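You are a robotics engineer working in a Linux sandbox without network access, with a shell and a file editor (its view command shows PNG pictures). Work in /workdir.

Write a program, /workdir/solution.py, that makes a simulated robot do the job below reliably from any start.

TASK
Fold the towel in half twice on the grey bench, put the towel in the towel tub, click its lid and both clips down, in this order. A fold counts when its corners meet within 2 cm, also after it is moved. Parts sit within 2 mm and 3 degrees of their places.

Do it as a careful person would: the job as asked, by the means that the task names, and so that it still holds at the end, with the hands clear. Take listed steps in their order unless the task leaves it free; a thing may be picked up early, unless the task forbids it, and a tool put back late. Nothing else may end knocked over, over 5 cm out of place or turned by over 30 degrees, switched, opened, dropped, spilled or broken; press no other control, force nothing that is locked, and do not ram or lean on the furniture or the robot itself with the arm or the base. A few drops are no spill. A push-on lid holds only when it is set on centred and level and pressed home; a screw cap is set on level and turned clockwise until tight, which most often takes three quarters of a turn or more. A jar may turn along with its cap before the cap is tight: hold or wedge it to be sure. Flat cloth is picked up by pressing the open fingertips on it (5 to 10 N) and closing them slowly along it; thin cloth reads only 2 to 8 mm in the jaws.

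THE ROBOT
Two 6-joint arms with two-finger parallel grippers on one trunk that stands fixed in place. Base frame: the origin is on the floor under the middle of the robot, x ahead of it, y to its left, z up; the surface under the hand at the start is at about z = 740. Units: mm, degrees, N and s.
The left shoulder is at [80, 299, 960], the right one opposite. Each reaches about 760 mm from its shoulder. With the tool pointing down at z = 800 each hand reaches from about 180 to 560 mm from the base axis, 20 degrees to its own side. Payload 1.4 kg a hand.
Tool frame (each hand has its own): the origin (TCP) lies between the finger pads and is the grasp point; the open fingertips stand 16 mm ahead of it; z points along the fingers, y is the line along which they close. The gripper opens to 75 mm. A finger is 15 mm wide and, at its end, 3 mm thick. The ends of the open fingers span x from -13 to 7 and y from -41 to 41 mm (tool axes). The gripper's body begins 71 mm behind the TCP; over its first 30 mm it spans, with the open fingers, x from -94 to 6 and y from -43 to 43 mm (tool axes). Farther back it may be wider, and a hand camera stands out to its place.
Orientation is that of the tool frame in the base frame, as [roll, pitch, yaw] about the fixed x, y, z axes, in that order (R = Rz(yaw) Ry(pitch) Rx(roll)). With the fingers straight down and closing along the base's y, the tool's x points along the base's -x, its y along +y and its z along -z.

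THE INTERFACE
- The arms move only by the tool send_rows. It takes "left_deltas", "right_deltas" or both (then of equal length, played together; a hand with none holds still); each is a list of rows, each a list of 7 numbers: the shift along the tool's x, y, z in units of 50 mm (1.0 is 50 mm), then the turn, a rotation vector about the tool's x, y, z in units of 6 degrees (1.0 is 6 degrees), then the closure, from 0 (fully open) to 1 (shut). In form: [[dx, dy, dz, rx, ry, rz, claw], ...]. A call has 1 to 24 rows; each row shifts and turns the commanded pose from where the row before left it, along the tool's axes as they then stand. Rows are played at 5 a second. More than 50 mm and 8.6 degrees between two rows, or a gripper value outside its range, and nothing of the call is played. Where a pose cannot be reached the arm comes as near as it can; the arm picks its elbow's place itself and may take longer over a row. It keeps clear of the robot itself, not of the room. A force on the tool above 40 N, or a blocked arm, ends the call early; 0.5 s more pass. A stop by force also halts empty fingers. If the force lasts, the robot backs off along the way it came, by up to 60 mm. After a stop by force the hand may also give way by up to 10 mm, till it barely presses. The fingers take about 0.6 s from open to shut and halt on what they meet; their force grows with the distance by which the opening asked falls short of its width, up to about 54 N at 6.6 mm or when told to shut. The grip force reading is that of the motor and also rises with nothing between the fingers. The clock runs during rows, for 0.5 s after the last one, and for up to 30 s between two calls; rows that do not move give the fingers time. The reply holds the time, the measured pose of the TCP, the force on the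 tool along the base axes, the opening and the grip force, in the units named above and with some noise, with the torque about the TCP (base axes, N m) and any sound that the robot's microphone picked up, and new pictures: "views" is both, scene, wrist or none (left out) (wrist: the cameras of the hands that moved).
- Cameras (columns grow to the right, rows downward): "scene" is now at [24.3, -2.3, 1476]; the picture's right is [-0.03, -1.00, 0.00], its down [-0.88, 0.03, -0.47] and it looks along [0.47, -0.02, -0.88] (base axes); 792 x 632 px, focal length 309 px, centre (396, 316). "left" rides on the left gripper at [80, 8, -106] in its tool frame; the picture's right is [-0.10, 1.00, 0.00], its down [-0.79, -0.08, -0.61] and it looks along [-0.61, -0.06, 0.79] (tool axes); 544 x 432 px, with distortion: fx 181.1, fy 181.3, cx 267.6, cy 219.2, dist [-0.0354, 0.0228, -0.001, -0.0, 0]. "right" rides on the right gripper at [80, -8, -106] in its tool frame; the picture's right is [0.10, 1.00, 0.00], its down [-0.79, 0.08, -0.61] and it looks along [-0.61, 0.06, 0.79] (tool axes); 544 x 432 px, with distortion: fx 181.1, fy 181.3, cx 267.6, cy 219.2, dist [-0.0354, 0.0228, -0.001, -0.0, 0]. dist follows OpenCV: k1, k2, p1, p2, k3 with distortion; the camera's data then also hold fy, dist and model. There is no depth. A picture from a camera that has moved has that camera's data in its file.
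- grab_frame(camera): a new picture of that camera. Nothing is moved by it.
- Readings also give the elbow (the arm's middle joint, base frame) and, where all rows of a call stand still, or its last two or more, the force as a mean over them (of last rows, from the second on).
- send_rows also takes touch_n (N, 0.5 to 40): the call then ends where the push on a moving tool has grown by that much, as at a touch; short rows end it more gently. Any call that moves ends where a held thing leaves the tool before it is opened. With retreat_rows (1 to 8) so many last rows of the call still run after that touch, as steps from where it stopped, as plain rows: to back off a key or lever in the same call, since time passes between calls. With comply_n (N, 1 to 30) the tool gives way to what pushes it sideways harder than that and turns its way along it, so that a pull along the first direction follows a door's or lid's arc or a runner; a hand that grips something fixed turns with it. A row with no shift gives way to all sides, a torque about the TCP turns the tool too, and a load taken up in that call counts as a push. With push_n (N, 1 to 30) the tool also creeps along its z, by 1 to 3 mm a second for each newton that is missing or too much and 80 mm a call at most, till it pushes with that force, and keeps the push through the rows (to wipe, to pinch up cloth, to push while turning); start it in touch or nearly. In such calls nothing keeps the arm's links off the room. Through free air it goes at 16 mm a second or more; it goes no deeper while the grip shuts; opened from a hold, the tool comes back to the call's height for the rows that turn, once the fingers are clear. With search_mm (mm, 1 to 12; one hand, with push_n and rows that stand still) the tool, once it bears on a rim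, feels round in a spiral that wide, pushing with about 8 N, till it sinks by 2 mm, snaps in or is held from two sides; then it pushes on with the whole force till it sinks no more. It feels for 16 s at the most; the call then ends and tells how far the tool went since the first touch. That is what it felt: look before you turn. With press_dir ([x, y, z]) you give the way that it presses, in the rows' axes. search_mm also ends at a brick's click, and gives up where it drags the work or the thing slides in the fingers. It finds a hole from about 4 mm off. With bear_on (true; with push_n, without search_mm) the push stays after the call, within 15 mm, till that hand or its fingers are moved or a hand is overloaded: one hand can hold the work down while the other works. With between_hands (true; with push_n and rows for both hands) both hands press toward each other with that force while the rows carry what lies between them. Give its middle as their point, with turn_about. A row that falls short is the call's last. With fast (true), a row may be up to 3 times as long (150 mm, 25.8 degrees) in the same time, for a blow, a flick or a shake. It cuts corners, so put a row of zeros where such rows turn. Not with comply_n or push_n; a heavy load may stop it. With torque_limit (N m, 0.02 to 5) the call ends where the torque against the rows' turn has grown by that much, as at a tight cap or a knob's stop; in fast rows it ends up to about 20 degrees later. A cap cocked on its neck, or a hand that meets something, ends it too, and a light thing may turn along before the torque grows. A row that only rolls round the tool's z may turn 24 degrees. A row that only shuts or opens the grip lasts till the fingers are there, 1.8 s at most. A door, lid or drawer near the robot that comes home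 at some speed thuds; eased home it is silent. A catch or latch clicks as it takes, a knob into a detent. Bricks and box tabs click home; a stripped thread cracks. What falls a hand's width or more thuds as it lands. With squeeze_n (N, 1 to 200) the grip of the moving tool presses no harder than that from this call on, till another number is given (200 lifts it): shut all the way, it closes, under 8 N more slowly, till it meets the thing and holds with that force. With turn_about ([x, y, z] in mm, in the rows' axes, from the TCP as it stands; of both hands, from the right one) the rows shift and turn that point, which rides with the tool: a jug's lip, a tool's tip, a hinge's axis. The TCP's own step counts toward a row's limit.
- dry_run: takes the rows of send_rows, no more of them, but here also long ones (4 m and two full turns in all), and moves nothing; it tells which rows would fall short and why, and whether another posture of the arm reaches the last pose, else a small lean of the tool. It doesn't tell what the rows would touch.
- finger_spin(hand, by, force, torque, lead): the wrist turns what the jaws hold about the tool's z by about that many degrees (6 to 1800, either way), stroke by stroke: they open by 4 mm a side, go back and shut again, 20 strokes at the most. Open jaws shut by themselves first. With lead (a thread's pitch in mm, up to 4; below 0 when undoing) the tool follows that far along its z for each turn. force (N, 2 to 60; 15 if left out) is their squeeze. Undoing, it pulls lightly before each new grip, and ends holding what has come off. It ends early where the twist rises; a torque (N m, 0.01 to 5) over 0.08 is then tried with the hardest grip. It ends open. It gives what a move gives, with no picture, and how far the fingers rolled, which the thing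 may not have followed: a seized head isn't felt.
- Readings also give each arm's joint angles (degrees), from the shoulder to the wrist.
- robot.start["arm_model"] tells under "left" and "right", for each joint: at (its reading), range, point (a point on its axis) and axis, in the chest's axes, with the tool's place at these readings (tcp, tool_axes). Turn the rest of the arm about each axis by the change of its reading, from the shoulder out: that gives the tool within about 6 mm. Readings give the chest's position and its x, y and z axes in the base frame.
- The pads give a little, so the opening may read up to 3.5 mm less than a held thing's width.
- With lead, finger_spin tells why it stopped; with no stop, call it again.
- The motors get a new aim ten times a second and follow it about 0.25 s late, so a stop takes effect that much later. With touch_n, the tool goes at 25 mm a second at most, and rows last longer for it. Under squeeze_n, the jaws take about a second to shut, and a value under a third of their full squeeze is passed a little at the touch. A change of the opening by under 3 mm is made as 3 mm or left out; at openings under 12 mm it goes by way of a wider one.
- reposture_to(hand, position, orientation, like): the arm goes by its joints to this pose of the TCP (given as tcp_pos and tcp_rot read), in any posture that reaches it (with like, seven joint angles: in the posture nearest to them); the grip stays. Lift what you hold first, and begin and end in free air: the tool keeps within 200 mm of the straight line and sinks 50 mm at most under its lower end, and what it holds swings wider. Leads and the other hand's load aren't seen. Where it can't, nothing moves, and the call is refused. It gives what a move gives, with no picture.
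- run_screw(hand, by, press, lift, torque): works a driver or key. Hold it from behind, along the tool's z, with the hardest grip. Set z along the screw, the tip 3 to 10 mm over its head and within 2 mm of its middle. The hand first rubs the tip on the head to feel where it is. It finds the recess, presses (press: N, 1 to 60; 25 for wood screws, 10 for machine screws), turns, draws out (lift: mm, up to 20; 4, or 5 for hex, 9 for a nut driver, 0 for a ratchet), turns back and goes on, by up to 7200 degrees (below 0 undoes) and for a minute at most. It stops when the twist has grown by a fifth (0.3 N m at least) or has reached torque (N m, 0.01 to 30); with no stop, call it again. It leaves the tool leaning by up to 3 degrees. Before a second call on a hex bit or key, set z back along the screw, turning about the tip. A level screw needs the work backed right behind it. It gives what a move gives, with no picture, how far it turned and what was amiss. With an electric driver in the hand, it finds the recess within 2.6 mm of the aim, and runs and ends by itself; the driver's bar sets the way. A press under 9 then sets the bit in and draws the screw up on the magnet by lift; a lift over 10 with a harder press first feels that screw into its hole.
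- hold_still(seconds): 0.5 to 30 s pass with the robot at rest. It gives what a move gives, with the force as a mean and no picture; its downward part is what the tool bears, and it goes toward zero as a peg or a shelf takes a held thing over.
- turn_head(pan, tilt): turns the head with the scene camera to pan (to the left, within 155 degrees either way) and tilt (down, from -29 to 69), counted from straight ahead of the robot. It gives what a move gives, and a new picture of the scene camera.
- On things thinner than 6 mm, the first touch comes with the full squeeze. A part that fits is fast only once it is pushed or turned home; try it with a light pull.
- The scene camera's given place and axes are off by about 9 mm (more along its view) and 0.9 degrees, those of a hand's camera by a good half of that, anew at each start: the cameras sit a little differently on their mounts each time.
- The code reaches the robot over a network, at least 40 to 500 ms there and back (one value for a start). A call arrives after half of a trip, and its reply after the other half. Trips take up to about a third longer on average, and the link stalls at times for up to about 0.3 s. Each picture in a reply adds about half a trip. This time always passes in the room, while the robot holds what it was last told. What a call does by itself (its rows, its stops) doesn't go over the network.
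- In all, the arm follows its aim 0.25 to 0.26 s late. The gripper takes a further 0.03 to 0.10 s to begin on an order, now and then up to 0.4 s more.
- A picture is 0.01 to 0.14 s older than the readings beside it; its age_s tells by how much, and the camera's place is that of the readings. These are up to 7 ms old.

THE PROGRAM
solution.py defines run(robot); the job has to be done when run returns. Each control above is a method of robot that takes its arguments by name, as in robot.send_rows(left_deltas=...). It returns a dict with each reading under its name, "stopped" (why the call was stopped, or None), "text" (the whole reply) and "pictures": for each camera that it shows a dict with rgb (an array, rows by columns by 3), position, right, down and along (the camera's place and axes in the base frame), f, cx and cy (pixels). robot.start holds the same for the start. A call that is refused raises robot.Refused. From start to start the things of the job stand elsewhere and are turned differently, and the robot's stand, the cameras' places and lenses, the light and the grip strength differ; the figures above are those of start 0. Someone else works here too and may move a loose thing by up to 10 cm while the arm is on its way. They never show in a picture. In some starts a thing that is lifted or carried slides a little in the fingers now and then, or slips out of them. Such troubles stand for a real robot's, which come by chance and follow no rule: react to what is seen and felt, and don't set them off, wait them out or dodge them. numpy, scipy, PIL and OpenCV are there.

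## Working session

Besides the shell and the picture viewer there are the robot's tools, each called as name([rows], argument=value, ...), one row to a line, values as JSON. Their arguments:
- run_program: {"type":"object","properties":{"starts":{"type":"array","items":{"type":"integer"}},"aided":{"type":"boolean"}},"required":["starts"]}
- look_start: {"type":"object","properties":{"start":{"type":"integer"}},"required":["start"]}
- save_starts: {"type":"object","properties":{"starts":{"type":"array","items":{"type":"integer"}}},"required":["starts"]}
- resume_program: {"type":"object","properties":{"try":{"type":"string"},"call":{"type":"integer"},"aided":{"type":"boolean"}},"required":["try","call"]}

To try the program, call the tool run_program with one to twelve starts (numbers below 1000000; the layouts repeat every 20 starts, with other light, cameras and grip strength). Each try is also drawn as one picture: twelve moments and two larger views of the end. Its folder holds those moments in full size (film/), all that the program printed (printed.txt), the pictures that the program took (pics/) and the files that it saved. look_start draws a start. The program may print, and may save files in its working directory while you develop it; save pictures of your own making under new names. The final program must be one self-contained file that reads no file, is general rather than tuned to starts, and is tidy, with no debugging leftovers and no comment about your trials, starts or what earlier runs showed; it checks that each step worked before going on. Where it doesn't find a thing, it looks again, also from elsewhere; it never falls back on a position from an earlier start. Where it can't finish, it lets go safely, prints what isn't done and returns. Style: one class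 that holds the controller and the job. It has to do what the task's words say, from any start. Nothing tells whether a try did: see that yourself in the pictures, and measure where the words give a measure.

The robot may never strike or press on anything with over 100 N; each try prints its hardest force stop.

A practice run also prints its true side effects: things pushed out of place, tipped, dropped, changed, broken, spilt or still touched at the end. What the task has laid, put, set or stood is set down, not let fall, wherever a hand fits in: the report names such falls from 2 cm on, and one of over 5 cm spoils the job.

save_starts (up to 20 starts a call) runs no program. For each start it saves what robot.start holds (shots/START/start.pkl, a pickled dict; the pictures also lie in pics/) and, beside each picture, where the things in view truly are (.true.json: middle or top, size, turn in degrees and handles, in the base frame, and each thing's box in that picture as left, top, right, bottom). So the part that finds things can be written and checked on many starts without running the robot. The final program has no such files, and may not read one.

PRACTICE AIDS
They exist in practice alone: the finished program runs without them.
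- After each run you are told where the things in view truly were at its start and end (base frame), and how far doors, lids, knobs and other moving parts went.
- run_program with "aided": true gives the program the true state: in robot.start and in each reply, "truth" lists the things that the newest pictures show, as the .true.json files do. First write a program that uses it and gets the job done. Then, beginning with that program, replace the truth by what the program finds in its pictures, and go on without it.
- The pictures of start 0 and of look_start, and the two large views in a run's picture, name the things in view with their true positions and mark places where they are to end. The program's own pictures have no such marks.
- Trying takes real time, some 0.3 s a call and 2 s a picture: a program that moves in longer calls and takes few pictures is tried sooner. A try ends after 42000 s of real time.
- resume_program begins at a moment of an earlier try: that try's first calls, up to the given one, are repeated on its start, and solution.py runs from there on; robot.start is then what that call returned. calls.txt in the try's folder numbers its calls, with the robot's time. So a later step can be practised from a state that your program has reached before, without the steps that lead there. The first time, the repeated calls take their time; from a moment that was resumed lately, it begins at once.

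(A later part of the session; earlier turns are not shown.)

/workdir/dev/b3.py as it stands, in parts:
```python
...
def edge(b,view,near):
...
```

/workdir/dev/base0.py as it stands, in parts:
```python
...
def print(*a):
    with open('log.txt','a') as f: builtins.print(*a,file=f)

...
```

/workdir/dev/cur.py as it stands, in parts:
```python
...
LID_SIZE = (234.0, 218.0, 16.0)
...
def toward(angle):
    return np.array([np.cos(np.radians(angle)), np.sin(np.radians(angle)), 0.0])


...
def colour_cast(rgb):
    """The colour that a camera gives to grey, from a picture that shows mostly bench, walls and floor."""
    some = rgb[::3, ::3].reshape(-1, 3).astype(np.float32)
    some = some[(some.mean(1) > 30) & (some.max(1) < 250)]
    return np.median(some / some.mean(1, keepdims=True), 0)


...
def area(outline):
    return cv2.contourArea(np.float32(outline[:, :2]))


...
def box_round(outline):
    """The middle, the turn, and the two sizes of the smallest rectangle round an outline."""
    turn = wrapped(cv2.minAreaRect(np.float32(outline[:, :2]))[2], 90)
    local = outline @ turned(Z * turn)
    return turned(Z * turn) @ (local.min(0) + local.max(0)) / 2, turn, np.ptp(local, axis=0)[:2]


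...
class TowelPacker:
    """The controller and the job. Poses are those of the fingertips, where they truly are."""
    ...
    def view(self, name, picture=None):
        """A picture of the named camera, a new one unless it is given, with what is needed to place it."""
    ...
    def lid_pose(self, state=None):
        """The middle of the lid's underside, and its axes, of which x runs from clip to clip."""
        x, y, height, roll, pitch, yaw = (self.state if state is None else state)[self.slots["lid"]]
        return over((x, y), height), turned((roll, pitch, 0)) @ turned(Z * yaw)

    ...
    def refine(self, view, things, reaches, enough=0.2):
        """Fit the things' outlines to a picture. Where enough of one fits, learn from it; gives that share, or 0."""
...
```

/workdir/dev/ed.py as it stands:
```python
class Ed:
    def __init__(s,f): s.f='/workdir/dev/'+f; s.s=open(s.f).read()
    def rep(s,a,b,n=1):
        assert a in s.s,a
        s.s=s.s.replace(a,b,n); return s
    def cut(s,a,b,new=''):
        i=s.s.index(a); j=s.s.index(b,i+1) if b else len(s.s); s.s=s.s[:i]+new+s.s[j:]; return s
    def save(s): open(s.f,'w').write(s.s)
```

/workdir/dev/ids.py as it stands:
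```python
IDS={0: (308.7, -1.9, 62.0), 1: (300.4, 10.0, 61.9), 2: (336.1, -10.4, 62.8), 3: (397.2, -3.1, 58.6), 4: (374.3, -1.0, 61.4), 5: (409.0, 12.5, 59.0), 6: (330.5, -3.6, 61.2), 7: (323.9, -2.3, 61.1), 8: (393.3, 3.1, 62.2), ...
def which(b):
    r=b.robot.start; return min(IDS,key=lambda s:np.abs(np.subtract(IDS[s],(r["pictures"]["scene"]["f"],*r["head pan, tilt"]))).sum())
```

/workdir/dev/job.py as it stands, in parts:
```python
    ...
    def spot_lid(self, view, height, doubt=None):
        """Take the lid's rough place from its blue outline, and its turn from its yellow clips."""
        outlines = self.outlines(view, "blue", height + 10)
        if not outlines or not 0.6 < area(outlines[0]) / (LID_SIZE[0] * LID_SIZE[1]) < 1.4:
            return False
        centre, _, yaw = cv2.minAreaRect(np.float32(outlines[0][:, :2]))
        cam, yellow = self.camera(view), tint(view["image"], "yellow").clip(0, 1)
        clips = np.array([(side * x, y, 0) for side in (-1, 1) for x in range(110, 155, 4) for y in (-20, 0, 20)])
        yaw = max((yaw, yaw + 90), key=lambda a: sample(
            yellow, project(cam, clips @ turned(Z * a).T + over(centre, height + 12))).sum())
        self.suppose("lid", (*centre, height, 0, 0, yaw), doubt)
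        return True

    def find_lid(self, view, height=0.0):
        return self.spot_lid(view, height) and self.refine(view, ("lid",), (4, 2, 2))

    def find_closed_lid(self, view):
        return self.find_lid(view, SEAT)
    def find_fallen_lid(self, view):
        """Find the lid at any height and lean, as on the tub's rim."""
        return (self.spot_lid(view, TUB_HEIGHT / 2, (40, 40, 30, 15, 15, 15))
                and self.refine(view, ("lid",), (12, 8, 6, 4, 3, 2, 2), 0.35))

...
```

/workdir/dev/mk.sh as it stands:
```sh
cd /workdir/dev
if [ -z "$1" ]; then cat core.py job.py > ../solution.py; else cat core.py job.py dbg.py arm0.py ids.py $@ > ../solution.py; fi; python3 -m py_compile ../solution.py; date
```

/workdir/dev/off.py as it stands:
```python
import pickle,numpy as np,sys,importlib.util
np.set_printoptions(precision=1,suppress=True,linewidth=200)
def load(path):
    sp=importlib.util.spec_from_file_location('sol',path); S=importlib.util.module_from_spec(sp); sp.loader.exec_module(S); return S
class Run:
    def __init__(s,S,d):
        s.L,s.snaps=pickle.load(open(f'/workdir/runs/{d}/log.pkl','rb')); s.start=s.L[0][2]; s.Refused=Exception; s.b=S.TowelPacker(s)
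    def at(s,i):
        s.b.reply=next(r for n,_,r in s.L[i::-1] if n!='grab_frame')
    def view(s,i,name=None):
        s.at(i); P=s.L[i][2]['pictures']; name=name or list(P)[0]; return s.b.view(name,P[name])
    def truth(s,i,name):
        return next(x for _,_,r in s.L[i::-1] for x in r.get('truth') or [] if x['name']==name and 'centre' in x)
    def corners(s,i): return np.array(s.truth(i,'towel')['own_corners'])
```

```bash
cd /workdir/dev; grep -h "LOST" ../runs/0[0-4]*/log.txt | cut -c1-140; ls -d ../runs/*_start* | wc -l; sed -n '/second_fold/,/park/p' ../runs/088_start3006/log.txt | sed -n '1,75p' | cut -c1-170
```

```text
#67 t160 r1111 set_lid LOST l(343 209 106) e0 o0.0 | lid(336 229 750 94 0) clips 98 97
#71 t180 r1856 set_lid LOST l(279 186 92) e0 o0.0 | lid(281 183 750 -87 0) clips 99 99
#66 t159 r1622 set_lid LOST l(383 329 94) e0 o0.0 | lid(380 328 750 -95 0) clips 99 98
#73 t168 r1557 set_lid LOST l(359 148 100) e0 o0.0 | lid(352 152 750 -91 0) clips 98 99
#81 t188 r1618 set_lid LOST l(355 149 84) e0 o0.0 | lid(345 154 750 -91 0) clips 98 99
#59 t142 r1122 lay_packet LOST r(381 -87 248) e0 o0.7 | d 21 4 19 11 x21 c0(297 -80 766) c3(313 -69 767) top 823
#64 t144 r2103 set_lid LOST l(332 258 102) e0 o0.0 | lid(334 254 750 -92 0) clips 99 99
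#16 t35 r336 pinch LOST l(416 -78 5.1) e0 o2.9 r(413 -347 2.3) e0 o0.0 | d 295 260 358 357 x456 c0(269 -388 744) c3(292 -30 741) top 764
#100 t239 r2123 set_lid LOST l(340 211 102) e0 o0.0 | lid(338 245 750 -91 0) clips 98 98
398
#35 t94 r243 second_fold  r(400 -309 166) e2 o2.7 | d 11 7 244 253 x251 c0(331 -300 916) c3(324 -130 741) top 917
    box ((404 183 2.0) 0.29 (151 79))
#38 t99 r269 second_fold  r(394 -130 11.8) e3 o2.7 | d 10 7 20 21 x22 c0(327 -113 753) c3(324 -130 742) top 762
#42 t108 r315 second_fold  r(394 -187 70) e3 o2.7 | d 17 6 74 91 x90 c0(330 -163 809) c3(325 -132 741) top 820
#45 t111 r330 second_fold  r(394 -151 11.7) e2 o2.7 | d 12 6 12 23 x23 c0(327 -134 753) c3(325 -133 741) top 763
#47 t114 r340 second_fold  r(394 -141 61) e5 o29.6 | d 5 6 2 8 x6 c0(327 -128 743) c3(325 -128 741) top 756
#48 t116 r342 see_folded  r(421 -181 111) e2 o75.1 | 
    find_bench_end ((395 -356 740) 0.00)
    box ((403 135 6.0) -0.13 (153 181))
    see_folded ((403 219 6.0) 180)
#50 t120 r345 slide_folded  r(404 -221 21.9) e2 o75.1 | 
#52 t129 r414 slide_folded  r(402 -290 27.6) e3 o75.1 | d 10 6 1 15 x11 c0(472 -371 725) c3(473 -370 724) top 756
#53 t133 r418 see_folded  r(429 -328 111) e3 o75.1 | d 11 6 1 16 x12 c0(472 -371 725) c3(473 -370 724) top 756
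    find_bench_end ((403 -352 740) 0.00)
    box ((400 63 6.0) 1.9 (151 171))
    see_folded ((403 -26.7 6.0) 1.9)
#55 t135 r420 slide_folded  r(398 -299 23.4) e4 o75.1 | 
#56 t138 r436 slide_folded  r(397 -293 27.8) e3 o75.1 | d 5 6 3 11 x7 c0(471 -372 737) c3(473 -371 735) top 756
#57 t141 r438 see_folded  r(426 -330 109) e1 o75.1 | 
    find_bench_end ((401 -354 740) 0.00)
    box ((404 67 6.0) 0.02 (151 179))
    see_folded ((404 -18.1 6.0) 0.02)
    refine (scene (tub) 0.91)(619 163 -11.5)
    refine (scene (lid) 0.84)(337 173 -0.01 -0.00 0.01 88)
#60 t146 r444 take_tub  l(597 210 128) e7 o43.9 | 
    refine (left (tub) 0.79)(616 165 -11.2)
#62 t149 r448 take_tub  l(609 272 34) e2 o2.7 | tub(613 158 769 168 0)
#63 t152 r452 take_hems  r(422 -393 2.9) e3 o75.1 | 
#64 t157 r464 take_hems  r(420 -359 0.96) e1 o23.1 | d 5 5 2 9 x7 c0(471 -372 737) c3(473 -372 736) top 756
#65 t160 r487 take_hems  r(422 -356 8.7) e8 o5.1 | d 3 16 9 25 x24 c0(471 -373 751) c3(470 -372 742) top 757
#66 t161 r497 take_hems  r(421 -354 23.7) e2 o4.8 | d 5 12 6 19 x15 c0(469 -372 765) c3(470 -372 759) top 774
    take_hems (421 (18.2 16.2))
#67 t166 r529 take_packet  r(421 -263 240) e4 o4.8 | d 4 11 3 13 x14 c0(474 -261 994) c3(475 -262 991) top 995
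    take_packet (159 15.0)
#69 t173 r577 fetch_tub  l(359 -7.2 37) e8 o2.7 | d 5 12 3 13 x13 c0(474 -261 995) c3(476 -261 992) top 996 tub(383 -105 769 179 0)
#70 t176 r588 release  l(352 -0.63 131) e5 o29.6 | d 5 11 3 12 x13 c0(474 -261 995) c3(476 -261 992) top 996
    refine (left (tub) 0.74)(386 -106 0.09)
#72 t180 r608 park  l(259 562 239) e3 o29.6 | 
```

```bash
cd /workdir/dev; sed -n '/#72 t180/,/take_handle/p' ../runs/088_start3006/log.txt | cut -c1-170; cat n2.py; for b in 063 074 077 078; do python3 n2.py $b | cut -d'|' -f6 | awk '{printf "%s ", $1}'; echo; done
```

```text
#72 t180 r608 park  l(259 562 239) e3 o29.6 | 
    refine (scene (tub) 0.93)(387 -104 0.26)
#75 t185 r652 lay_packet  r(442 -94 242) e3 o4.8 | d 5 11 5 14 x14 c0(435 -37 996) c3(436 -33 992) top 996
    refine (scene (tub) 0.69)(387 -104 0.25)
#79 t192 r720 lay_packet  r(337 -93 16.4) e6 o4.8 | d 8 16 9 23 x22 c0(315 -38 771) c3(323 -34 769) top 772
#81 t196 r738 lay_packet  r(319 -97 98) e5 o29.9 | d 3 10 10 18 x19 c0(300 -36 748) c3(310 -33 749) top 763
#82 t201 r741 park  r(261 -560 241) e2 o29.9 | 
    refine (scene (tub) 0.90)(387 -105 0.16)
#84 t207 r746 take_handle  l(336 175 130) e3 o44.5 | 
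# new second fold: spreads and offsets of the upper half (ahead = toward the corners, out = toward the hems)
import sys,re,glob,pickle,numpy as np
from scipy.spatial.distance import pdist
print('start lie | F1 | folded spread (side out) | turned | in tub | end | grips z/opening | slides')
for b in sys.argv[1:]:
  for d in sorted(glob.glob(f'/workdir/runs/{b}_start*'),key=lambda d:int(d.split('start')[1])):
    if not glob.glob(d+'/log.pkl'): continue
    s=int(d.split('start')[1]); L=pickle.load(open(d+'/log.pkl','rb'))[0]; txt=open(d+'/log.txt').read()
    def T(i,n='towel'): return next(x for _,_,r in L[i::-1] for x in r.get('truth') or [] if x['name']==n)
    def I(n): return [int(m) for m in re.findall(r'#(\d+) t\d+ r\d+ %s '%n,txt)]
    if not I('second_fold'): print(s,'-'); continue
    along=s%20 in(5,6,7,8,11,13,14,15); c=np.array(T(I('first_fold')[-1])['own_corners']); k=I('second_fold')[-1]
    o='%4d %s | %2d %2d'%(s,'xa'[along],np.linalg.norm(c[0]-c[1]),np.linalg.norm(c[2]-c[3]))
    for i,M in zip([k,*[i for i in I('slide_folded') if i>k][-1:],*I('lay_packet')[-1:]],(((-1,0),(0,1)),((1,0),(0,-1)),((0,1),(-1,0)) if along else ((1,0),(0,1)))):
        c=np.array(T(i)['own_corners']); h=np.array(M)@(c[0]+c[1]-c[2]-c[3])[:2]/2; o+=' | %2d (%3.0f %3.0f)'%(pdist(c).max(),*h)
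    t=T(len(L)-1); o+=' | %2d top %d'%(pdist(np.array(t['own_corners'])).max(),t['top_z']-740)
    o+=' | '+' '.join('%.0f/%s'%(float(z),w) for z,w in re.findall(r'take_hems +r\(\S+ \S+ (\S+)\) e\d+ o(\S+)',txt) if float(w)<20 and float(z)<17)
    print(o,'|',sum(i<k for i in I('slide_folded'))//2,sum(i>k for i in I('slide_folded'))//2,'pinches',len(re.findall(r'see_pinch \(left \(.*\) \d\.\d',txt)))
end 244 
end 9 10 12 11 9 10 9 11 6 12 7 12 
end 9 11 11 10 10 10 308 9 13 0/4.1 13 9 
end 10 8 9 9 7 8 11 14 8 11 11 10 
```

```bash
cd /workdir/dev; cp core.py core_093.py; cp job.py job_093.py; sh mk.sh; cp ../solution.py clean_093.py; awk 'length>120' ../solution.py; python3 -m pyflakes ../solution.py 2>&1 | head; wc -l ../solution.py; md5sum ../solution.py; grep -n "open(\|pickle\|truth" ../solution.py
```

```text
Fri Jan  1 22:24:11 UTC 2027
python3.13: No module named pyflakes
1320 ../solution.py
e75d9e15cb68505b2847f9f82c8bd03b  ../solution.py
```

run_program(starts=[4000,4001,4002,4003,4004,4005,4006,4007,4008,4009])

```text
start 4000: the program ran to its end; ended at 272 s after 112 calls; force stops 0; side effects: none; picture: runs/093_start4000/film.png
truly, at the start (base frame, mm): towel middle [389.0, -105.0, 742.0], its own corners [[247.0, -282.0, 743.0], [527.0, -281.0, 741.0], [538.0, 70.0, 741.0], [243.0, 71.0, 741.0]], 95% lying open; grey bench top [469.0, 350.0, 740.0], turned -90.0 degrees; towel tub top [608.0, 284.0, 744.0], turned -103.0 degrees; towel tub middle [608.0, 284.0, 769.0], turned -103.0 degrees; blue tub lid middle [340.0, 230.0, 758.0], turned 95.0 degrees; right tub clip middle [328.0, 362.0, 754.0], turned to 99.8 degrees (shut 0.0, open 100.0); left tub clip middle [352.0, 98.0, 754.0], turned to 99.8 degrees (shut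 0.0, open 100.0); crumpled t-shirt middle [372.0, 545.0, 770.0], its own corners (two of the hem, then the upper outer ends) [[295.0, 565.0, 742.0], [361.0, 516.0, 744.0], [360.0, 459.0, 741.0], [317.0, 634.0, 741.0]], the middle of its top edge [471.0, 520.0, 749.0], 18% lying open
truly, at the end (base frame, mm): grey bench top [469.0, 350.0, 740.0], turned -90.0 degrees; towel tub middle [603.0, 276.0, 769.0], turned -104.0 degrees; blue tub lid middle [603.0, 276.0, 808.0], turned 76.0 degrees; crumpled t-shirt middle [372.0, 545.0, 770.0], its own corners (two of the hem, then the upper outer ends) [[295.0, 565.0, 742.0], [361.0, 516.0, 744.0], [360.0, 459.0, 741.0], [317.0, 634.0, 741.0]], the middle of its top edge [471.0, 520.0, 749.0], 18% lying open; folded orange t-shirt middle [372.0, 835.0, 771.0], turned -89.0 degrees; folded orange t-shirt middle [381.0, 828.0, 750.0], turned -91.0 degrees
truly, parts that move: right tub clip turns from 0 (shut) to 100 (open) degrees: 99.8 at the start, -0 to 99.8 on the way, -0 at the end; left tub clip turns from 0 (shut) to 100 (open) degrees: 99.8 at the start, -0 to 99.8 on the way, -0 at the end
The towel lies folded in the tub, and the lid and both clips are down.

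start 4001: the program ran to its end; ended at 263 s after 116 calls; force stops 0; side effects: none; picture: runs/093_start4001/film.png
truly, at the start (base frame, mm): towel middle [389.0, -105.0, 742.0], its own corners [[247.0, -282.0, 743.0], [527.0, -281.0, 741.0], [538.0, 70.0, 741.0], [243.0, 71.0, 741.0]], 95% lying open; grey bench top [469.0, 350.0, 740.0], turned -90.0 degrees; towel tub top [600.0, 241.0, 744.0], turned -95.0 degrees; towel tub middle [600.0, 241.0, 769.0], turned -95.0 degrees; blue tub lid middle [337.0, 254.0, 758.0], turned -92.0 degrees; crumpled t-shirt middle [372.0, 545.0, 770.0], its own corners (two of the hem, then the upper outer ends) [[295.0, 565.0, 742.0], [361.0, 516.0, 744.0], [360.0, 459.0, 741.0], [317.0, 634.0, 741.0]], the middle of its top edge [471.0, 520.0, 749.0], 18% lying open; left tub clip middle [340.0, 386.0, 754.0], turned to 99.9 degrees (shut 0.0, open 100.0); right tub clip middle [333.0, 121.0, 754.0], turned to 99.9 degrees (shut 0.0, open 100.0); folded orange t-shirt middle [372.0, 835.0, 771.0], turned -89.0 degrees; folded orange t-shirt middle [381.0, 828.0, 750.0], turned -91.0 degrees
truly, at the end (base frame, mm): grey bench top [469.0, 350.0, 740.0], turned -90.0 degrees; towel tub middle [597.0, 231.0, 769.0], turned -95.0 degrees; blue tub lid middle [597.0, 231.0, 808.0], turned -95.0 degrees; crumpled t-shirt middle [372.0, 545.0, 770.0], its own corners (two of the hem, then the upper outer ends) [[295.0, 565.0, 742.0], [361.0, 516.0, 744.0], [360.0, 459.0, 741.0], [317.0, 634.0, 741.0]], the middle of its top edge [471.0, 520.0, 749.0], 18% lying open; folded orange t-shirt middle [372.0, 835.0, 771.0], turned -89.0 degrees; folded orange t-shirt middle [381.0, 828.0, 750.0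], turned -91.0 degrees; left tub clip middle [607.0, 351.0, 785.0], turned to -0.0 degrees (shut 0.0, open 100.0)
truly, parts that move: left tub clip turns from 0 (shut) to 100 (open) degrees: 99.9 at the start, -0 to 99.9 on the way, -0 at the end; right tub clip turns from 0 (shut) to 100 (open) degrees: 99.9 at the start, -0 to 99.9 on the way, -0 at the end
The towel lies folded in the tub, and the lid and both clips are down.

start 4002: the program ran to its end; ended at 126 s after 58 calls; force stops 0; side effects: none; picture: runs/093_start4002/film.png
truly, at the start (base frame, mm): towel middle [339.0, -205.0, 742.0], its own corners [[197.0, -382.0, 743.0], [477.0, -381.0, 741.0], [488.0, -30.0, 741.0], [193.0, -29.0, 741.0]], 95% lying open; grey bench top [419.0, 250.0, 740.0], turned -90.0 degrees; towel tub top [569.0, 120.0, 744.0], turned 92.0 degrees; towel tub middle [569.0, 120.0, 769.0], turned 92.0 degrees; blue tub lid middle [284.0, 181.0, 758.0], turned -87.0 degrees; crumpled t-shirt middle [322.0, 445.0, 770.0], its own corners (two of the hem, then the upper outer ends) [[245.0, 465.0, 742.0], [311.0, 416.0, 744.0], [310.0, 359.0, 741.0], [267.0, 534.0, 741.0]], the middle of its top edge [421.0, 420.0, 749.0], 18% lying open; left tub clip middle [278.0, 313.0, 754.0], turned to 99.9 degrees (shut 0.0, open 100.0); right tub clip middle [290.0, 49.0, 754.0], turned to 99.9 degrees (shut 0.0, open 100.0); folded orange t-shirt middle [322.0, 735.0, 771.0], turned -89.0 degrees; folded orange t-shirt middle [331.0, 728.0, 750.0], turned -91.0 degrees
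truly, at the end (base frame, mm): towel middle [400.0, -335.0, 743.0], its own corners [[474.0, -419.0, 739.0], [471.0, -418.0, 743.0], [469.0, -417.0, 733.0], [475.0, -417.0, 738.0]], 26% lying open; grey bench top [419.0, 250.0, 740.0], turned -90.0 degrees; towel tub top [569.0, 120.0, 744.0], turned 92.0 degrees; towel tub middle [569.0, 120.0, 769.0], turned 92.0 degrees; blue tub lid middle [246.0, 122.0, 758.0], turned -87.0 degrees; crumpled t-shirt middle [322.0, 445.0, 770.0], its own corners (two of the hem, then the upper outer ends) [[245.0, 465.0, 742.0], [311.0, 416.0, 744.0], [310.0, 359.0, 741.0], [267.0, 534.0, 741.0]], the middle of its top edge [421.0, 420.0, 749.0], 18% lying open; folded orange t-shirt middle [322.0, 735.0, 771.0], turned -89.0 degrees; folded orange t-shirt middle [331.0, 728.0, 750.0], turned -91.0 degrees; left tub clip middle [240.0, 255.0, 754.0], turned to 99.9 degrees (shut 0.0, open 100.0)
truly, parts that move: left tub clip turns from 0 (shut) to 100 (open) degrees: 99.9 at the start, 99.9 to 99.9 on the way, 99.9 at the end; right tub clip turns from 0 (shut) to 100 (open) degrees: 99.9 at the start, 99.9 to 99.9 on the way, 99.9 at the end
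Stopped: cannot find the lid. Not done: put it in the tub, click the lid on, click both clips down, slide the tub back.

start 4003: the program ran to its end; ended at 281 s after 117 calls; force stops 0; side effects: none; picture: runs/093_start4003/film.png
truly, at the start (base frame, mm): towel middle [463.0, -212.0, 742.0], its own corners [[319.0, -388.0, 743.0], [600.0, -389.0, 741.0], [613.0, -38.0, 741.0], [318.0, -35.0, 741.0]], 95% lying open; grey bench top [519.0, 250.0, 740.0], turned -90.0 degrees; towel tub top [652.0, 154.0, 744.0], turned 69.0 degrees; towel tub middle [652.0, 154.0, 769.0], turned 69.0 degrees; blue tub lid middle [389.0, 155.0, 758.0], turned -90.0 degrees; crumpled t-shirt middle [422.0, 445.0, 770.0], its own corners (two of the hem, then the upper outer ends) [[345.0, 465.0, 742.0], [411.0, 416.0, 744.0], [410.0, 359.0, 741.0], [367.0, 534.0, 741.0]], the middle of its top edge [521.0, 420.0, 749.0], 18% lying open; right tub clip middle [389.0, 22.0, 754.0], turned to 99.9 degrees (shut 0.0, open 100.0); left tub clip middle [389.0, 288.0, 754.0], turned to 99.9 degrees (shut 0.0, open 100.0); folded orange t-shirt middle [422.0, 735.0, 771.0], turned -89.0 degrees; folded orange t-shirt middle [431.0, 728.0, 750.0], turned -91.0 degrees
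truly, at the end (base frame, mm): grey bench top [519.0, 250.0, 740.0], turned -90.0 degrees; towel tub middle [648.0, 136.0, 769.0], turned 69.0 degrees; blue tub lid middle [648.0, 136.0, 808.0], turned -112.0 degrees; crumpled t-shirt middle [422.0, 445.0, 770.0], its own corners (two of the hem, then the upper outer ends) [[345.0, 465.0, 742.0], [411.0, 416.0, 744.0], [410.0, 359.0, 741.0], [367.0, 534.0, 741.0]], the middle of its top edge [521.0, 420.0, 749.0], 18% lying open; folded orange t-shirt middle [422.0, 735.0, 771.0], turned -89.0 degrees; folded orange t-shirt middle [431.0, 728.0, 750.0], turned -91.0 degrees
truly, parts that move: right tub clip turns from 0 (shut) to 100 (open) degrees: 99.9 at the start, -0 to 99.9 on the way, -0 at the end; left tub clip turns from 0 (shut) to 100 (open) degrees: 99.9 at the start, -0 to 99.9 on the way, -0 at the end; mailer right front ear turns from 90 (shut) to 0 (open) degrees: -0 at the start, -0 to -0 on the way, -0 at the end; mailer front wall turns from 90 (shut) to 0 (open) degrees: 0 at the start, 0 to 0 on the way, 0 at the end
The towel lies folded in the tub, and the lid and both clips are down.

start 4004: the program ran to its end; ended at 283 s after 124 calls; force stops 0; side effects: none; picture: runs/093_start4004/film.png
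truly, at the start (base frame, mm): towel middle [389.0, -155.0, 742.0], its own corners [[247.0, -332.0, 743.0], [527.0, -331.0, 741.0], [538.0, 20.0, 741.0], [243.0, 21.0, 741.0]], 95% lying open; grey bench top [469.0, 300.0, 740.0], turned -90.0 degrees; towel tub top [599.0, 161.0, 744.0], turned 96.0 degrees; towel tub middle [599.0, 161.0, 769.0], turned 96.0 degrees; blue tub lid middle [336.0, 170.0, 758.0], turned -86.0 degrees; right tub clip middle [345.0, 38.0, 754.0], turned to 99.9 degrees (shut 0.0, open 100.0); crumpled t-shirt middle [372.0, 495.0, 770.0], its own corners (two of the hem, then the upper outer ends) [[295.0, 515.0, 742.0], [361.0, 466.0, 744.0], [360.0, 409.0, 741.0], [317.0, 584.0, 741.0]], the middle of its top edge [471.0, 470.0, 749.0], 18% lying open; left tub clip middle [328.0, 303.0, 754.0], turned to 99.9 degrees (shut 0.0, open 100.0); folded orange t-shirt middle [372.0, 785.0, 771.0], turned -89.0 degrees; folded orange t-shirt middle [381.0, 778.0, 750.0], turned -91.0 degrees
truly, at the end (base frame, mm): grey bench top [469.0, 300.0, 740.0], turned -90.0 degrees; towel tub middle [583.0, 161.0, 769.0], turned 97.0 degrees; blue tub lid middle [583.0, 161.0, 808.0], turned -83.0 degrees; crumpled t-shirt middle [372.0, 495.0, 770.0], its own corners (two of the hem, then the upper outer ends) [[295.0, 515.0, 742.0], [361.0, 466.0, 744.0], [360.0, 409.0, 741.0], [317.0, 584.0, 741.0]], the middle of its top edge [471.0, 470.0, 749.0], 18% lying open; folded orange t-shirt middle [372.0, 785.0, 771.0], turned -89.0 degrees; folded orange t-shirt middle [381.0, 778.0, 750.0], turned -91.0 degrees
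truly, parts that move: right tub clip turns from 0 (shut) to 100 (open) degrees: 99.9 at the start, -0 to 99.9 on the way, -0 at the end; left tub clip turns from 0 (shut) to 100 (open) degrees: 99.9 at the start, -0 to 99.9 on the way, -0 at the end
The towel lies folded in the tub, and the lid and both clips are down.

start 4005: the program ran to its end; ended at 317 s after 127 calls; force stops 0; side effects: none; picture: runs/093_start4005/film.png
truly, at the start (base frame, mm): towel middle [407.0, -41.0, 742.0], its own corners [[253.0, -208.0, 743.0], [532.0, -227.0, 741.0], [568.0, 123.0, 741.0], [273.0, 145.0, 741.0]], 94% lying open; grey bench top [519.0, 400.0, 740.0], turned -90.0 degrees; towel tub top [672.0, 378.0, 744.0], turned -8.0 degrees; towel tub middle [672.0, 378.0, 769.0], turned -8.0 degrees; blue tub lid middle [380.0, 329.0, 758.0], turned -95.0 degrees; right tub clip middle [369.0, 197.0, 754.0], turned to 99.9 degrees (shut 0.0, open 100.0); left tub clip middle [391.0, 461.0, 754.0], turned to 99.9 degrees (shut 0.0, open 100.0); crumpled t-shirt middle [422.0, 595.0, 770.0], its own corners (two of the hem, then the upper outer ends) [[345.0, 615.0, 742.0], [411.0, 566.0, 744.0], [410.0, 509.0, 741.0], [367.0, 684.0, 741.0]], the middle of its top edge [521.0, 570.0, 749.0], 18% lying open
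truly, at the end (base frame, mm): grey bench top [519.0, 400.0, 740.0], turned -90.0 degrees; towel tub middle [656.0, 378.0, 769.0], turned -9.0 degrees; blue tub lid middle [656.0, 378.0, 808.0], turned -9.0 degrees; crumpled t-shirt middle [422.0, 595.0, 770.0], its own corners (two of the hem, then the upper outer ends) [[345.0, 615.0, 742.0], [411.0, 566.0, 744.0], [410.0, 509.0, 741.0], [367.0, 684.0, 741.0]], the middle of its top edge [521.0, 570.0, 749.0], 18% lying open; left tub clip middle [537.0, 397.0, 785.0], turned to -0.0 degrees (shut 0.0, open 100.0); folded orange t-shirt middle [422.0, 885.0, 771.0], turned -89.0 degrees; folded orange t-shirt middle [431.0, 878.0, 750.0], turned -91.0 degrees
truly, parts that move: right tub clip turns from 0 (shut) to 100 (open) degrees: 99.9 at the start, -0 to 99.9 on the way, -0 at the end; left tub clip turns from 0 (shut) to 100 (open) degrees: 99.9 at the start, -0 to 99.9 on the way, -0 at the end; mailer front wall turns from 90 (shut) to 0 (open) degrees: 0 at the start, 0 to 0 on the way, 0 at the end
The towel lies folded in the tub, and the lid and both clips are down.

start 4006: the program ran to its end; ended at 268 s after 115 calls; force stops 0; side effects: none; picture: runs/093_start4006/film.png
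truly, at the start (base frame, mm): towel middle [389.0, -155.0, 742.0], its own corners [[247.0, -332.0, 743.0], [527.0, -331.0, 741.0], [538.0, 20.0, 741.0], [243.0, 21.0, 741.0]], 95% lying open; grey bench top [469.0, 300.0, 740.0], turned -90.0 degrees; towel tub top [614.0, 160.0, 744.0], turned 168.0 degrees; towel tub middle [614.0, 160.0, 769.0], turned 168.0 degrees; blue tub lid middle [332.0, 173.0, 758.0], turned -92.0 degrees; left tub clip middle [337.0, 305.0, 754.0], turned to 99.9 degrees (shut 0.0, open 100.0); right tub clip middle [327.0, 40.0, 754.0], turned to 99.9 degrees (shut 0.0, open 100.0); crumpled t-shirt middle [372.0, 495.0, 770.0], its own corners (two of the hem, then the upper outer ends) [[295.0, 515.0, 742.0], [361.0, 466.0, 744.0], [360.0, 409.0, 741.0], [317.0, 584.0, 741.0]], the middle of its top edge [471.0, 470.0, 749.0], 18% lying open
truly, at the end (base frame, mm): grey bench top [469.0, 300.0, 740.0], turned -90.0 degrees; towel tub middle [606.0, 154.0, 769.0], turned 167.0 degrees; blue tub lid middle [606.0, 154.0, 808.0], turned -13.0 degrees; crumpled t-shirt middle [372.0, 495.0, 770.0], its own corners (two of the hem, then the upper outer ends) [[295.0, 515.0, 742.0], [361.0, 466.0, 744.0], [360.0, 409.0, 741.0], [317.0, 584.0, 741.0]], the middle of its top edge [471.0, 470.0, 749.0], 18% lying open; folded orange t-shirt middle [372.0, 785.0, 771.0], turned -89.0 degrees; folded orange t-shirt middle [381.0, 778.0, 750.0], turned -91.0 degrees
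truly, parts that move: left tub clip turns from 0 (shut) to 100 (open) degrees: 99.9 at the start, -0 to 99.9 on the way, -0 at the end; right tub clip turns from 0 (shut) to 100 (open) degrees: 99.9 at the start, -0 to 99.9 on the way, -0 at the end
The towel lies folded in the tub, and the lid and both clips are down.

start 4007: the program ran to its end; ended at 288 s after 126 calls; force stops 0; side effects: none; picture: runs/093_start4007/film.png
truly, at the start (base frame, mm): towel middle [389.0, -155.0, 742.0], its own corners [[247.0, -332.0, 743.0], [527.0, -331.0, 741.0], [538.0, 20.0, 741.0], [243.0, 21.0, 741.0]], 95% lying open; grey bench top [469.0, 300.0, 740.0], turned -90.0 degrees; towel tub top [595.0, 138.0, 744.0], turned -3.0 degrees; towel tub middle [595.0, 138.0, 769.0], turned -3.0 degrees; blue tub lid middle [339.0, 156.0, 758.0], turned -94.0 degrees; right tub clip middle [331.0, 24.0, 754.0], turned to 99.9 degrees (shut 0.0, open 100.0); left tub clip middle [347.0, 289.0, 754.0], turned to 99.9 degrees (shut 0.0, open 100.0); crumpled t-shirt middle [372.0, 495.0, 770.0], its own corners (two of the hem, then the upper outer ends) [[295.0, 515.0, 742.0], [361.0, 466.0, 744.0], [360.0, 409.0, 741.0], [317.0, 584.0, 741.0]], the middle of its top edge [471.0, 470.0, 749.0], 18% lying open
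truly, at the end (base frame, mm): grey bench top [469.0, 300.0, 740.0], turned -90.0 degrees; towel tub middle [577.0, 141.0, 769.0], turned -4.0 degrees; blue tub lid middle [577.0, 141.0, 808.0], turned -3.0 degrees; crumpled t-shirt middle [372.0, 495.0, 770.0], its own corners (two of the hem, then the upper outer ends) [[295.0, 515.0, 742.0], [361.0, 466.0, 744.0], [360.0, 409.0, 741.0], [317.0, 584.0, 741.0]], the middle of its top edge [471.0, 470.0, 749.0], 18% lying open; folded orange t-shirt middle [372.0, 785.0, 771.0], turned -89.0 degrees; folded orange t-shirt middle [381.0, 778.0, 750.0], turned -91.0 degrees
truly, parts that move: right tub clip turns from 0 (shut) to 100 (open) degrees: 99.9 at the start, -0 to 99.9 on the way, -0 at the end; left tub clip turns from 0 (shut) to 100 (open) degrees: 99.9 at the start, -0 to 99.9 on the way, -0 at the end
The towel lies folded in the tub, and the lid and both clips are down.

start 4008: the program ran to its end; ended at 294 s after 117 calls; force stops 0; side effects: none; picture: runs/093_start4008/film.png
truly, at the start (base frame, mm): towel middle [413.0, -111.0, 742.0], its own corners [[268.0, -286.0, 743.0], [549.0, -289.0, 741.0], [564.0, 62.0, 741.0], [269.0, 67.0, 741.0]], 94% lying open; grey bench top [469.0, 300.0, 740.0], turned -90.0 degrees; towel tub top [602.0, 266.0, 744.0], turned -3.0 degrees; towel tub middle [602.0, 266.0, 769.0], turned -3.0 degrees; blue tub lid middle [335.0, 210.0, 758.0], turned -97.0 degrees; right tub clip middle [319.0, 79.0, 754.0], turned to 99.9 degrees (shut 0.0, open 100.0); crumpled t-shirt middle [372.0, 495.0, 770.0], its own corners (two of the hem, then the upper outer ends) [[295.0, 515.0, 742.0], [361.0, 466.0, 744.0], [360.0,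 409.0, 741.0], [317.0, 584.0, 741.0]], the middle of its top edge [471.0, 470.0, 749.0], 18% lying open; left tub clip middle [351.0, 342.0, 754.0], turned to 99.9 degrees (shut 0.0, open 100.0); folded orange t-shirt middle [372.0, 785.0, 771.0], turned -89.0 degrees; folded orange t-shirt middle [381.0, 778.0, 750.0], turned -91.0 degrees
truly, at the end (base frame, mm): grey bench top [469.0, 300.0, 740.0], turned -90.0 degrees; towel tub middle [589.0, 260.0, 769.0], turned -3.0 degrees; blue tub lid middle [589.0, 260.0, 808.0], turned -3.0 degrees; crumpled t-shirt middle [372.0, 495.0, 770.0], its own corners (two of the hem, then the upper outer ends) [[295.0, 515.0, 742.0], [361.0, 466.0, 744.0], [360.0, 409.0, 741.0], [317.0, 584.0, 741.0]], the middle of its top edge [471.0, 470.0, 749.0], 18% lying open; folded orange t-shirt middle [372.0, 785.0, 771.0], turned -89.0 degrees; folded orange t-shirt middle [381.0, 778.0, 750.0], turned -91.0 degrees; left tub clip middle [469.0, 267.0, 785.0], turned to -0.0 degrees (shut 0.0, open 100.0)
truly, parts that move: right tub clip turns from 0 (shut) to 100 (open) degrees: 99.9 at the start, -0 to 99.9 on the way, -0 at the end; left tub clip turns from 0 (shut) to 100 (open) degrees: 99.9 at the start, -0 to 99.9 on the way, -0 at the end
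The towel lies folded in the tub, and the lid and both clips are down.

start 4009: the program ran to its end; ended at 408 s after 180 calls; force stops 0; side effects: none; picture: runs/093_start4009/film.png
truly, at the start (base frame, mm): towel middle [477.0, -39.0, 742.0], its own corners [[327.0, -210.0, 743.0], [607.0, -221.0, 741.0], [634.0, 129.0, 741.0], [339.0, 143.0, 741.0]], 94% lying open; grey bench top [519.0, 400.0, 740.0], turned -90.0 degrees; towel tub top [657.0, 331.0, 744.0], turned -100.0 degrees; towel tub middle [657.0, 331.0, 769.0], turned -100.0 degrees; blue tub lid middle [384.0, 353.0, 758.0], turned -88.0 degrees; right tub clip middle [388.0, 221.0, 754.0], turned to 99.9 degrees (shut 0.0, open 100.0); left tub clip middle [380.0, 486.0, 754.0], turned to 99.9 degrees (shut 0.0, open 100.0); crumpled t-shirt middle [422.0, 595.0, 770.0], its own corners (two of the hem, then the upper outer ends) [[345.0, 615.0, 742.0], [411.0, 566.0, 744.0], [410.0, 509.0, 741.0], [367.0, 684.0, 741.0]], the middle of its top edge [521.0, 570.0, 749.0], 18% lying open
truly, at the end (base frame, mm): grey bench top [519.0, 400.0, 740.0], turned -90.0 degrees; towel tub middle [660.0, 315.0, 769.0], turned -102.0 degrees; blue tub lid middle [660.0, 315.0, 808.0], turned -102.0 degrees; crumpled t-shirt middle [422.0, 595.0, 770.0], its own corners (two of the hem, then the upper outer ends) [[345.0, 615.0, 742.0], [411.0, 566.0, 744.0], [410.0, 509.0, 741.0], [367.0, 684.0, 741.0]], the middle of its top edge [521.0, 570.0, 749.0], 18% lying open; folded orange t-shirt middle [422.0, 885.0, 771.0], turned -89.0 degrees; folded orange t-shirt middle [431.0, 878.0, 750.0], turned -91.0 degrees
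truly, parts that move: right tub clip turns from 0 (shut) to 100 (open) degrees: 99.9 at the start, -0 to 99.9 on the way, -0 at the end; left tub clip turns from 0 (shut) to 100 (open) degrees: 99.9 at the start, -0 to 99.9 on the way, -0 at the end; mailer front wall turns from 90 (shut) to 0 (open) degrees: 0 at the start, 0 to 0 on the way, 0 at the end
The towel lies folded in the tub, and the lid and both clips are down.
```

View /workdir/runs/093_start4002/film.png

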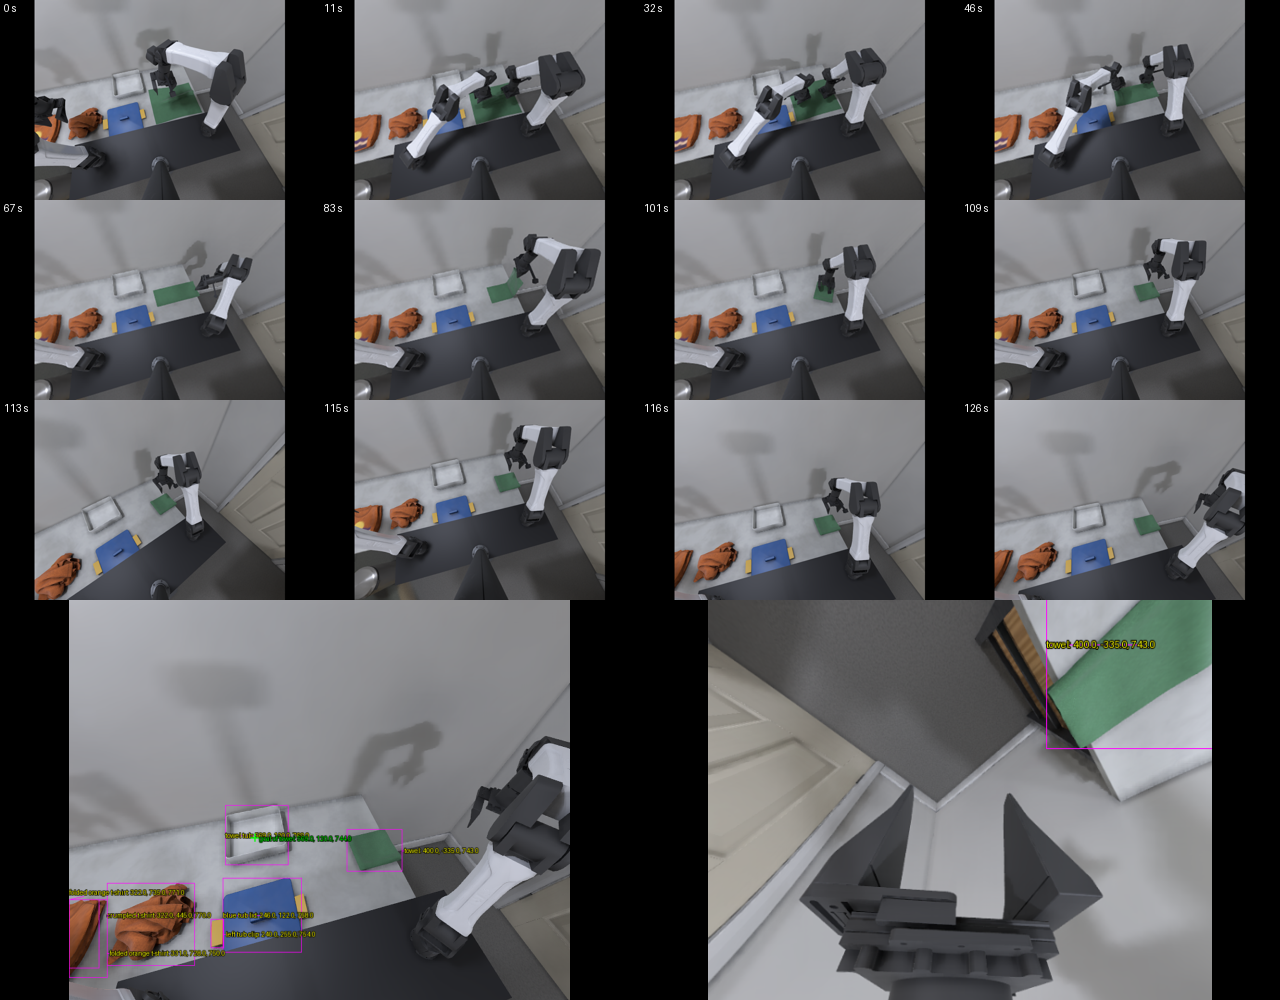

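```bash
cd /workdir/runs/093_start4002; ls pics | grep png | tr '\n' ' '; tail -22 calls.txt; grep -n "refine (scene (lid)" ../088_start2002/log.txt | head; ls
```

```text
000_left.png 000_right.png 000_scene.png 002_scene.png 005_left.png 006_right.png 013_left.png 014_right.png 016_left.png 017_right.png 020_left.png 023_left.png 024_right.png 032_right.png 041_right.png 043_right.png 047_right.png 052_right.png 060_right.png 061_scene.png 062_scene.png 063_scene.png 064_scene.png 065_scene.png 066_scene.png 067_scene.png 068_scene.png 069_scene.png 37 87.9 s send_rows
38 89.9 s send_rows
39 92.3 s send_rows
40 92.4 s grab_frame
41 96.1 s send_rows
42 101.5 s send_rows
43 105.3 s send_rows
44 109.1 s send_rows
45 109.1 s grab_frame
46 109.3 s grab_frame
47 111.4 s turn_head
48 111.5 s grab_frame
49 113.2 s turn_head
50 113.3 s grab_frame
51 114.7 s turn_head
52 114.8 s grab_frame
53 116.3 s turn_head
54 116.4 s grab_frame
55 118.9 s send_rows
56 120.7 s send_rows
57 122.8 s send_rows
58 125.6 s send_rows
2:    refine (scene (lid) 0.54)(292 192 -0.00 0.00 0.00 93)
63:    refine (scene (lid) 0.54)(278 187 -0.00 -0.00 0.00 94)
91:    refine (scene (lid) 0.38)(376 -102 71 0.91 0.79 92)
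94:    refine (scene (lid) 0.46)(376 -103 59 0.09 0.32 92)
102:    refine (scene (lid) 0.46)(377 -106 49 -0.43 0.56 92)
calls.txt
film
film.png
pics
printed.txt
solution.py
```

```bash
cd /workdir/dev; cat > e92.py <<'E'
from ed import Ed
e=Ed('job.py')
e.rep('''        """Take the lid's rough place from its blue outline, and its turn from its yellow clips."""
        outlines = self.outlines(view, "blue", height + 10)
        if not outlines or not 0.6 < area(outlines[0]) / (LID_SIZE[0] * LID_SIZE[1]) < 1.4:
            return False
        centre, _, yaw = cv2.minAreaRect(np.float32(outlines[0][:, :2]))
''','''        """Take the lid's rough place from its blue outline, and its turn from its yellow clips.

        The robot's trunk may hide its near part, so it is measured from its far edge."""
        outlines = self.outlines(view, "blue", height + 10)
        if not outlines or not 0.25 < area(outlines[0]) / (LID_SIZE[0] * LID_SIZE[1]) < 1.4:
            return False
        centre, yaw, (depth, _) = box_round(outlines[0])
        centre = (centre + toward(yaw) * min(0, depth - LID_SIZE[1]) / 2)[:2]
''')
e.rep('self.refine(view, ("lid",), (4, 2, 2))\n\n    def find_closed','self.refine(view, ("lid",), (5, 3, 2, 2))\n\n    def find_closed')
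e.save()
E
python3 e92.py; cat core.py job.py > cur.py
cat > l2.py <<'E'
from off import *
import glob,json
from PIL import Image
S=load('cur.py'); O=load('clean_093.py')
R=Run(S,'088_start2002')
def pic(p):
    j=json.load(open(p[:-3]+'json')); j['rgb']=np.array(Image.open(p).convert('RGB')); return j
P='/workdir/runs/093_start4002/pics/'
for f in sorted(glob.glob(P+'*scene.png')):
    b=S.TowelPacker(R); b.casts['scene']=S.colour_cast(pic(P+'000_scene.png')['rgb']); v=b.view('scene',pic(f))
    a=S.area(b.outlines(v,'blue',10)[0])/234/218
    r=b.find_lid(v); s=b.state[b.slots['lid']].copy(); r2=b.find_fallen_lid(v)
    print(f[-13:],'%.2f %.2f'%(a,r),s,'free %.2f'%r2,b.state[b.slots['lid']])
E
python3 l2.py
cat > l3.py <<'E'
from off import *
import glob
S=load('cur.py'); O=load('clean_093.py')
for d in sorted(glob.glob('/workdir/runs/0[678]*_*')):
    d=d.split('/')[-1]
    try: R=Run(S,d); Q=Run(O,d); R.truth(3,'blue tub lid')
    except Exception: continue
    i=next((i for i,(n,k,r) in enumerate(R.L) if n=='grab_frame' and 'scene' in r['pictures']),None)
    if i is None or i>3: continue
    o=[]
    for X in (R,Q):
        v=X.view(i); r=X.b.find_lid(v); t=X.truth(i,'blue tub lid'); o.append((r,X.b.lid_pose()[0][:2]-t['centre'][:2]))
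    if abs(o[0][0]-o[1][0])>0.02 or np.abs(o[0][1]-o[1][1]).max()>1 or o[0][0]<0.5: print(d,t['centre'][:2],'new %.2f %s'%o[0],'old %.2f %s'%o[1])
E
python3 l3.py
```

```text
000_scene.png 0.89 0.54 [296.7 179.2  -0.   -0.    0.   92. ] free 0.61 [303.1 179.2  -6.7   2.2   5.4  93.4]
002_scene.png 0.89 0.54 [296.4 179.6  -0.   -0.    0.   92. ] free 0.62 [303.1 179.8  -7.3   2.2   5.4  93.4]
061_scene.png 0.72 0.46 [256.2 118.3  -0.   -0.    0.   92.2] free 0.46 [254.5 117.6   0.2  -0.1  -0.   92.1]
062_scene.png 0.73 0.46 [258.8 120.5  -0.   -0.    0.   92.2] free 0.46 [257.8 119.6   0.6   0.2   1.3  92.3]
063_scene.png 0.73 0.46 [258.4 120.   -0.   -0.    0.   92.1] free 0.46 [257.2 119.2   0.3   0.2   0.9  92.2]
064_scene.png 0.73 0.46 [256.  118.3  -0.   -0.    0.   92. ] free 0.47 [254.6 117.4   0.6  -0.    0.6  92.1]
065_scene.png 0.73 0.46 [256.4 118.8  -0.   -0.    0.   92. ] free 0.47 [255.  117.9   0.8  -0.1   0.6  92.1]
066_scene.png 0.71 0.45 [256.  119.   -0.   -0.    0.   92.1] free 0.45 [254.4 118.1   1.   -0.1   0.8  92.2]
067_scene.png 0.71 0.45 [255.9 118.6  -0.   -0.    0.   92.2] free 0.45 [254.4 117.8   0.8  -0.1   0.7  92.2]
068_scene.png 0.75 0.47 [258.7 119.2  -0.   -0.    0.   92.1] free 0.46 [257.4 118.4  -0.    0.1   0.4  92.1]
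069_scene.png 0.74 0.46 [258.5 119.2  -0.   -0.    0.   92.1] free 0.46 [257.  118.3   0.1   0.1   0.3  92.1]Traceback (most recent call last):
  File "/workdir/dev/l3.py", line 12, in <module>
    v=X.view(i); r=X.b.find_lid(v); t=X.truth(i,'blue tub lid'); o.append((r,X.b.lid_pose()[0][:2]-t['centre'][:2]))
  File "/workdir/dev/off.py", line 11, in view
    s.at(i); P=s.L[i][2]['pictures']; name=name or list(P)[0]; return s.b.view(name,P[name])
                                                                      ~~~~~~~~^^^^^^^^^^^^^^
  File "/workdir/dev/cur.py", line 478, in view
    p=np.array(picture["position"], float), image=white_balanced(picture["rgb"], self.casts[name]))
                                                                                 ~~~~~~~~~~^^^^^^
KeyError: 'scene'
```

```bash
cd /workdir/dev; cat >> l2.py <<'E'
b=O.TowelPacker(R); b.casts['scene']=S.colour_cast(pic(P+'000_scene.png')['rgb']); v=b.view('scene',pic(P+'061_scene.png'))
print('old: spot',b.spot_lid(v,0),b.state[b.slots['lid']],'share',b.refine(v,('lid',),(4,2,2),0),b.state[b.slots['lid']])
E
python3 l2.py | tail -1; sed -i "s/    if i is None or i>3: continue/    if i is None or i>3 or 'scene' not in R.b.casts: continue/" l3.py; python3 l3.py
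```

```text
old: spot True [273.2 113.2   0.    0.    0.   92. ] share 0.17857142857142858 [273.5 119.1  -0.   -0.    0.   92.2]
```

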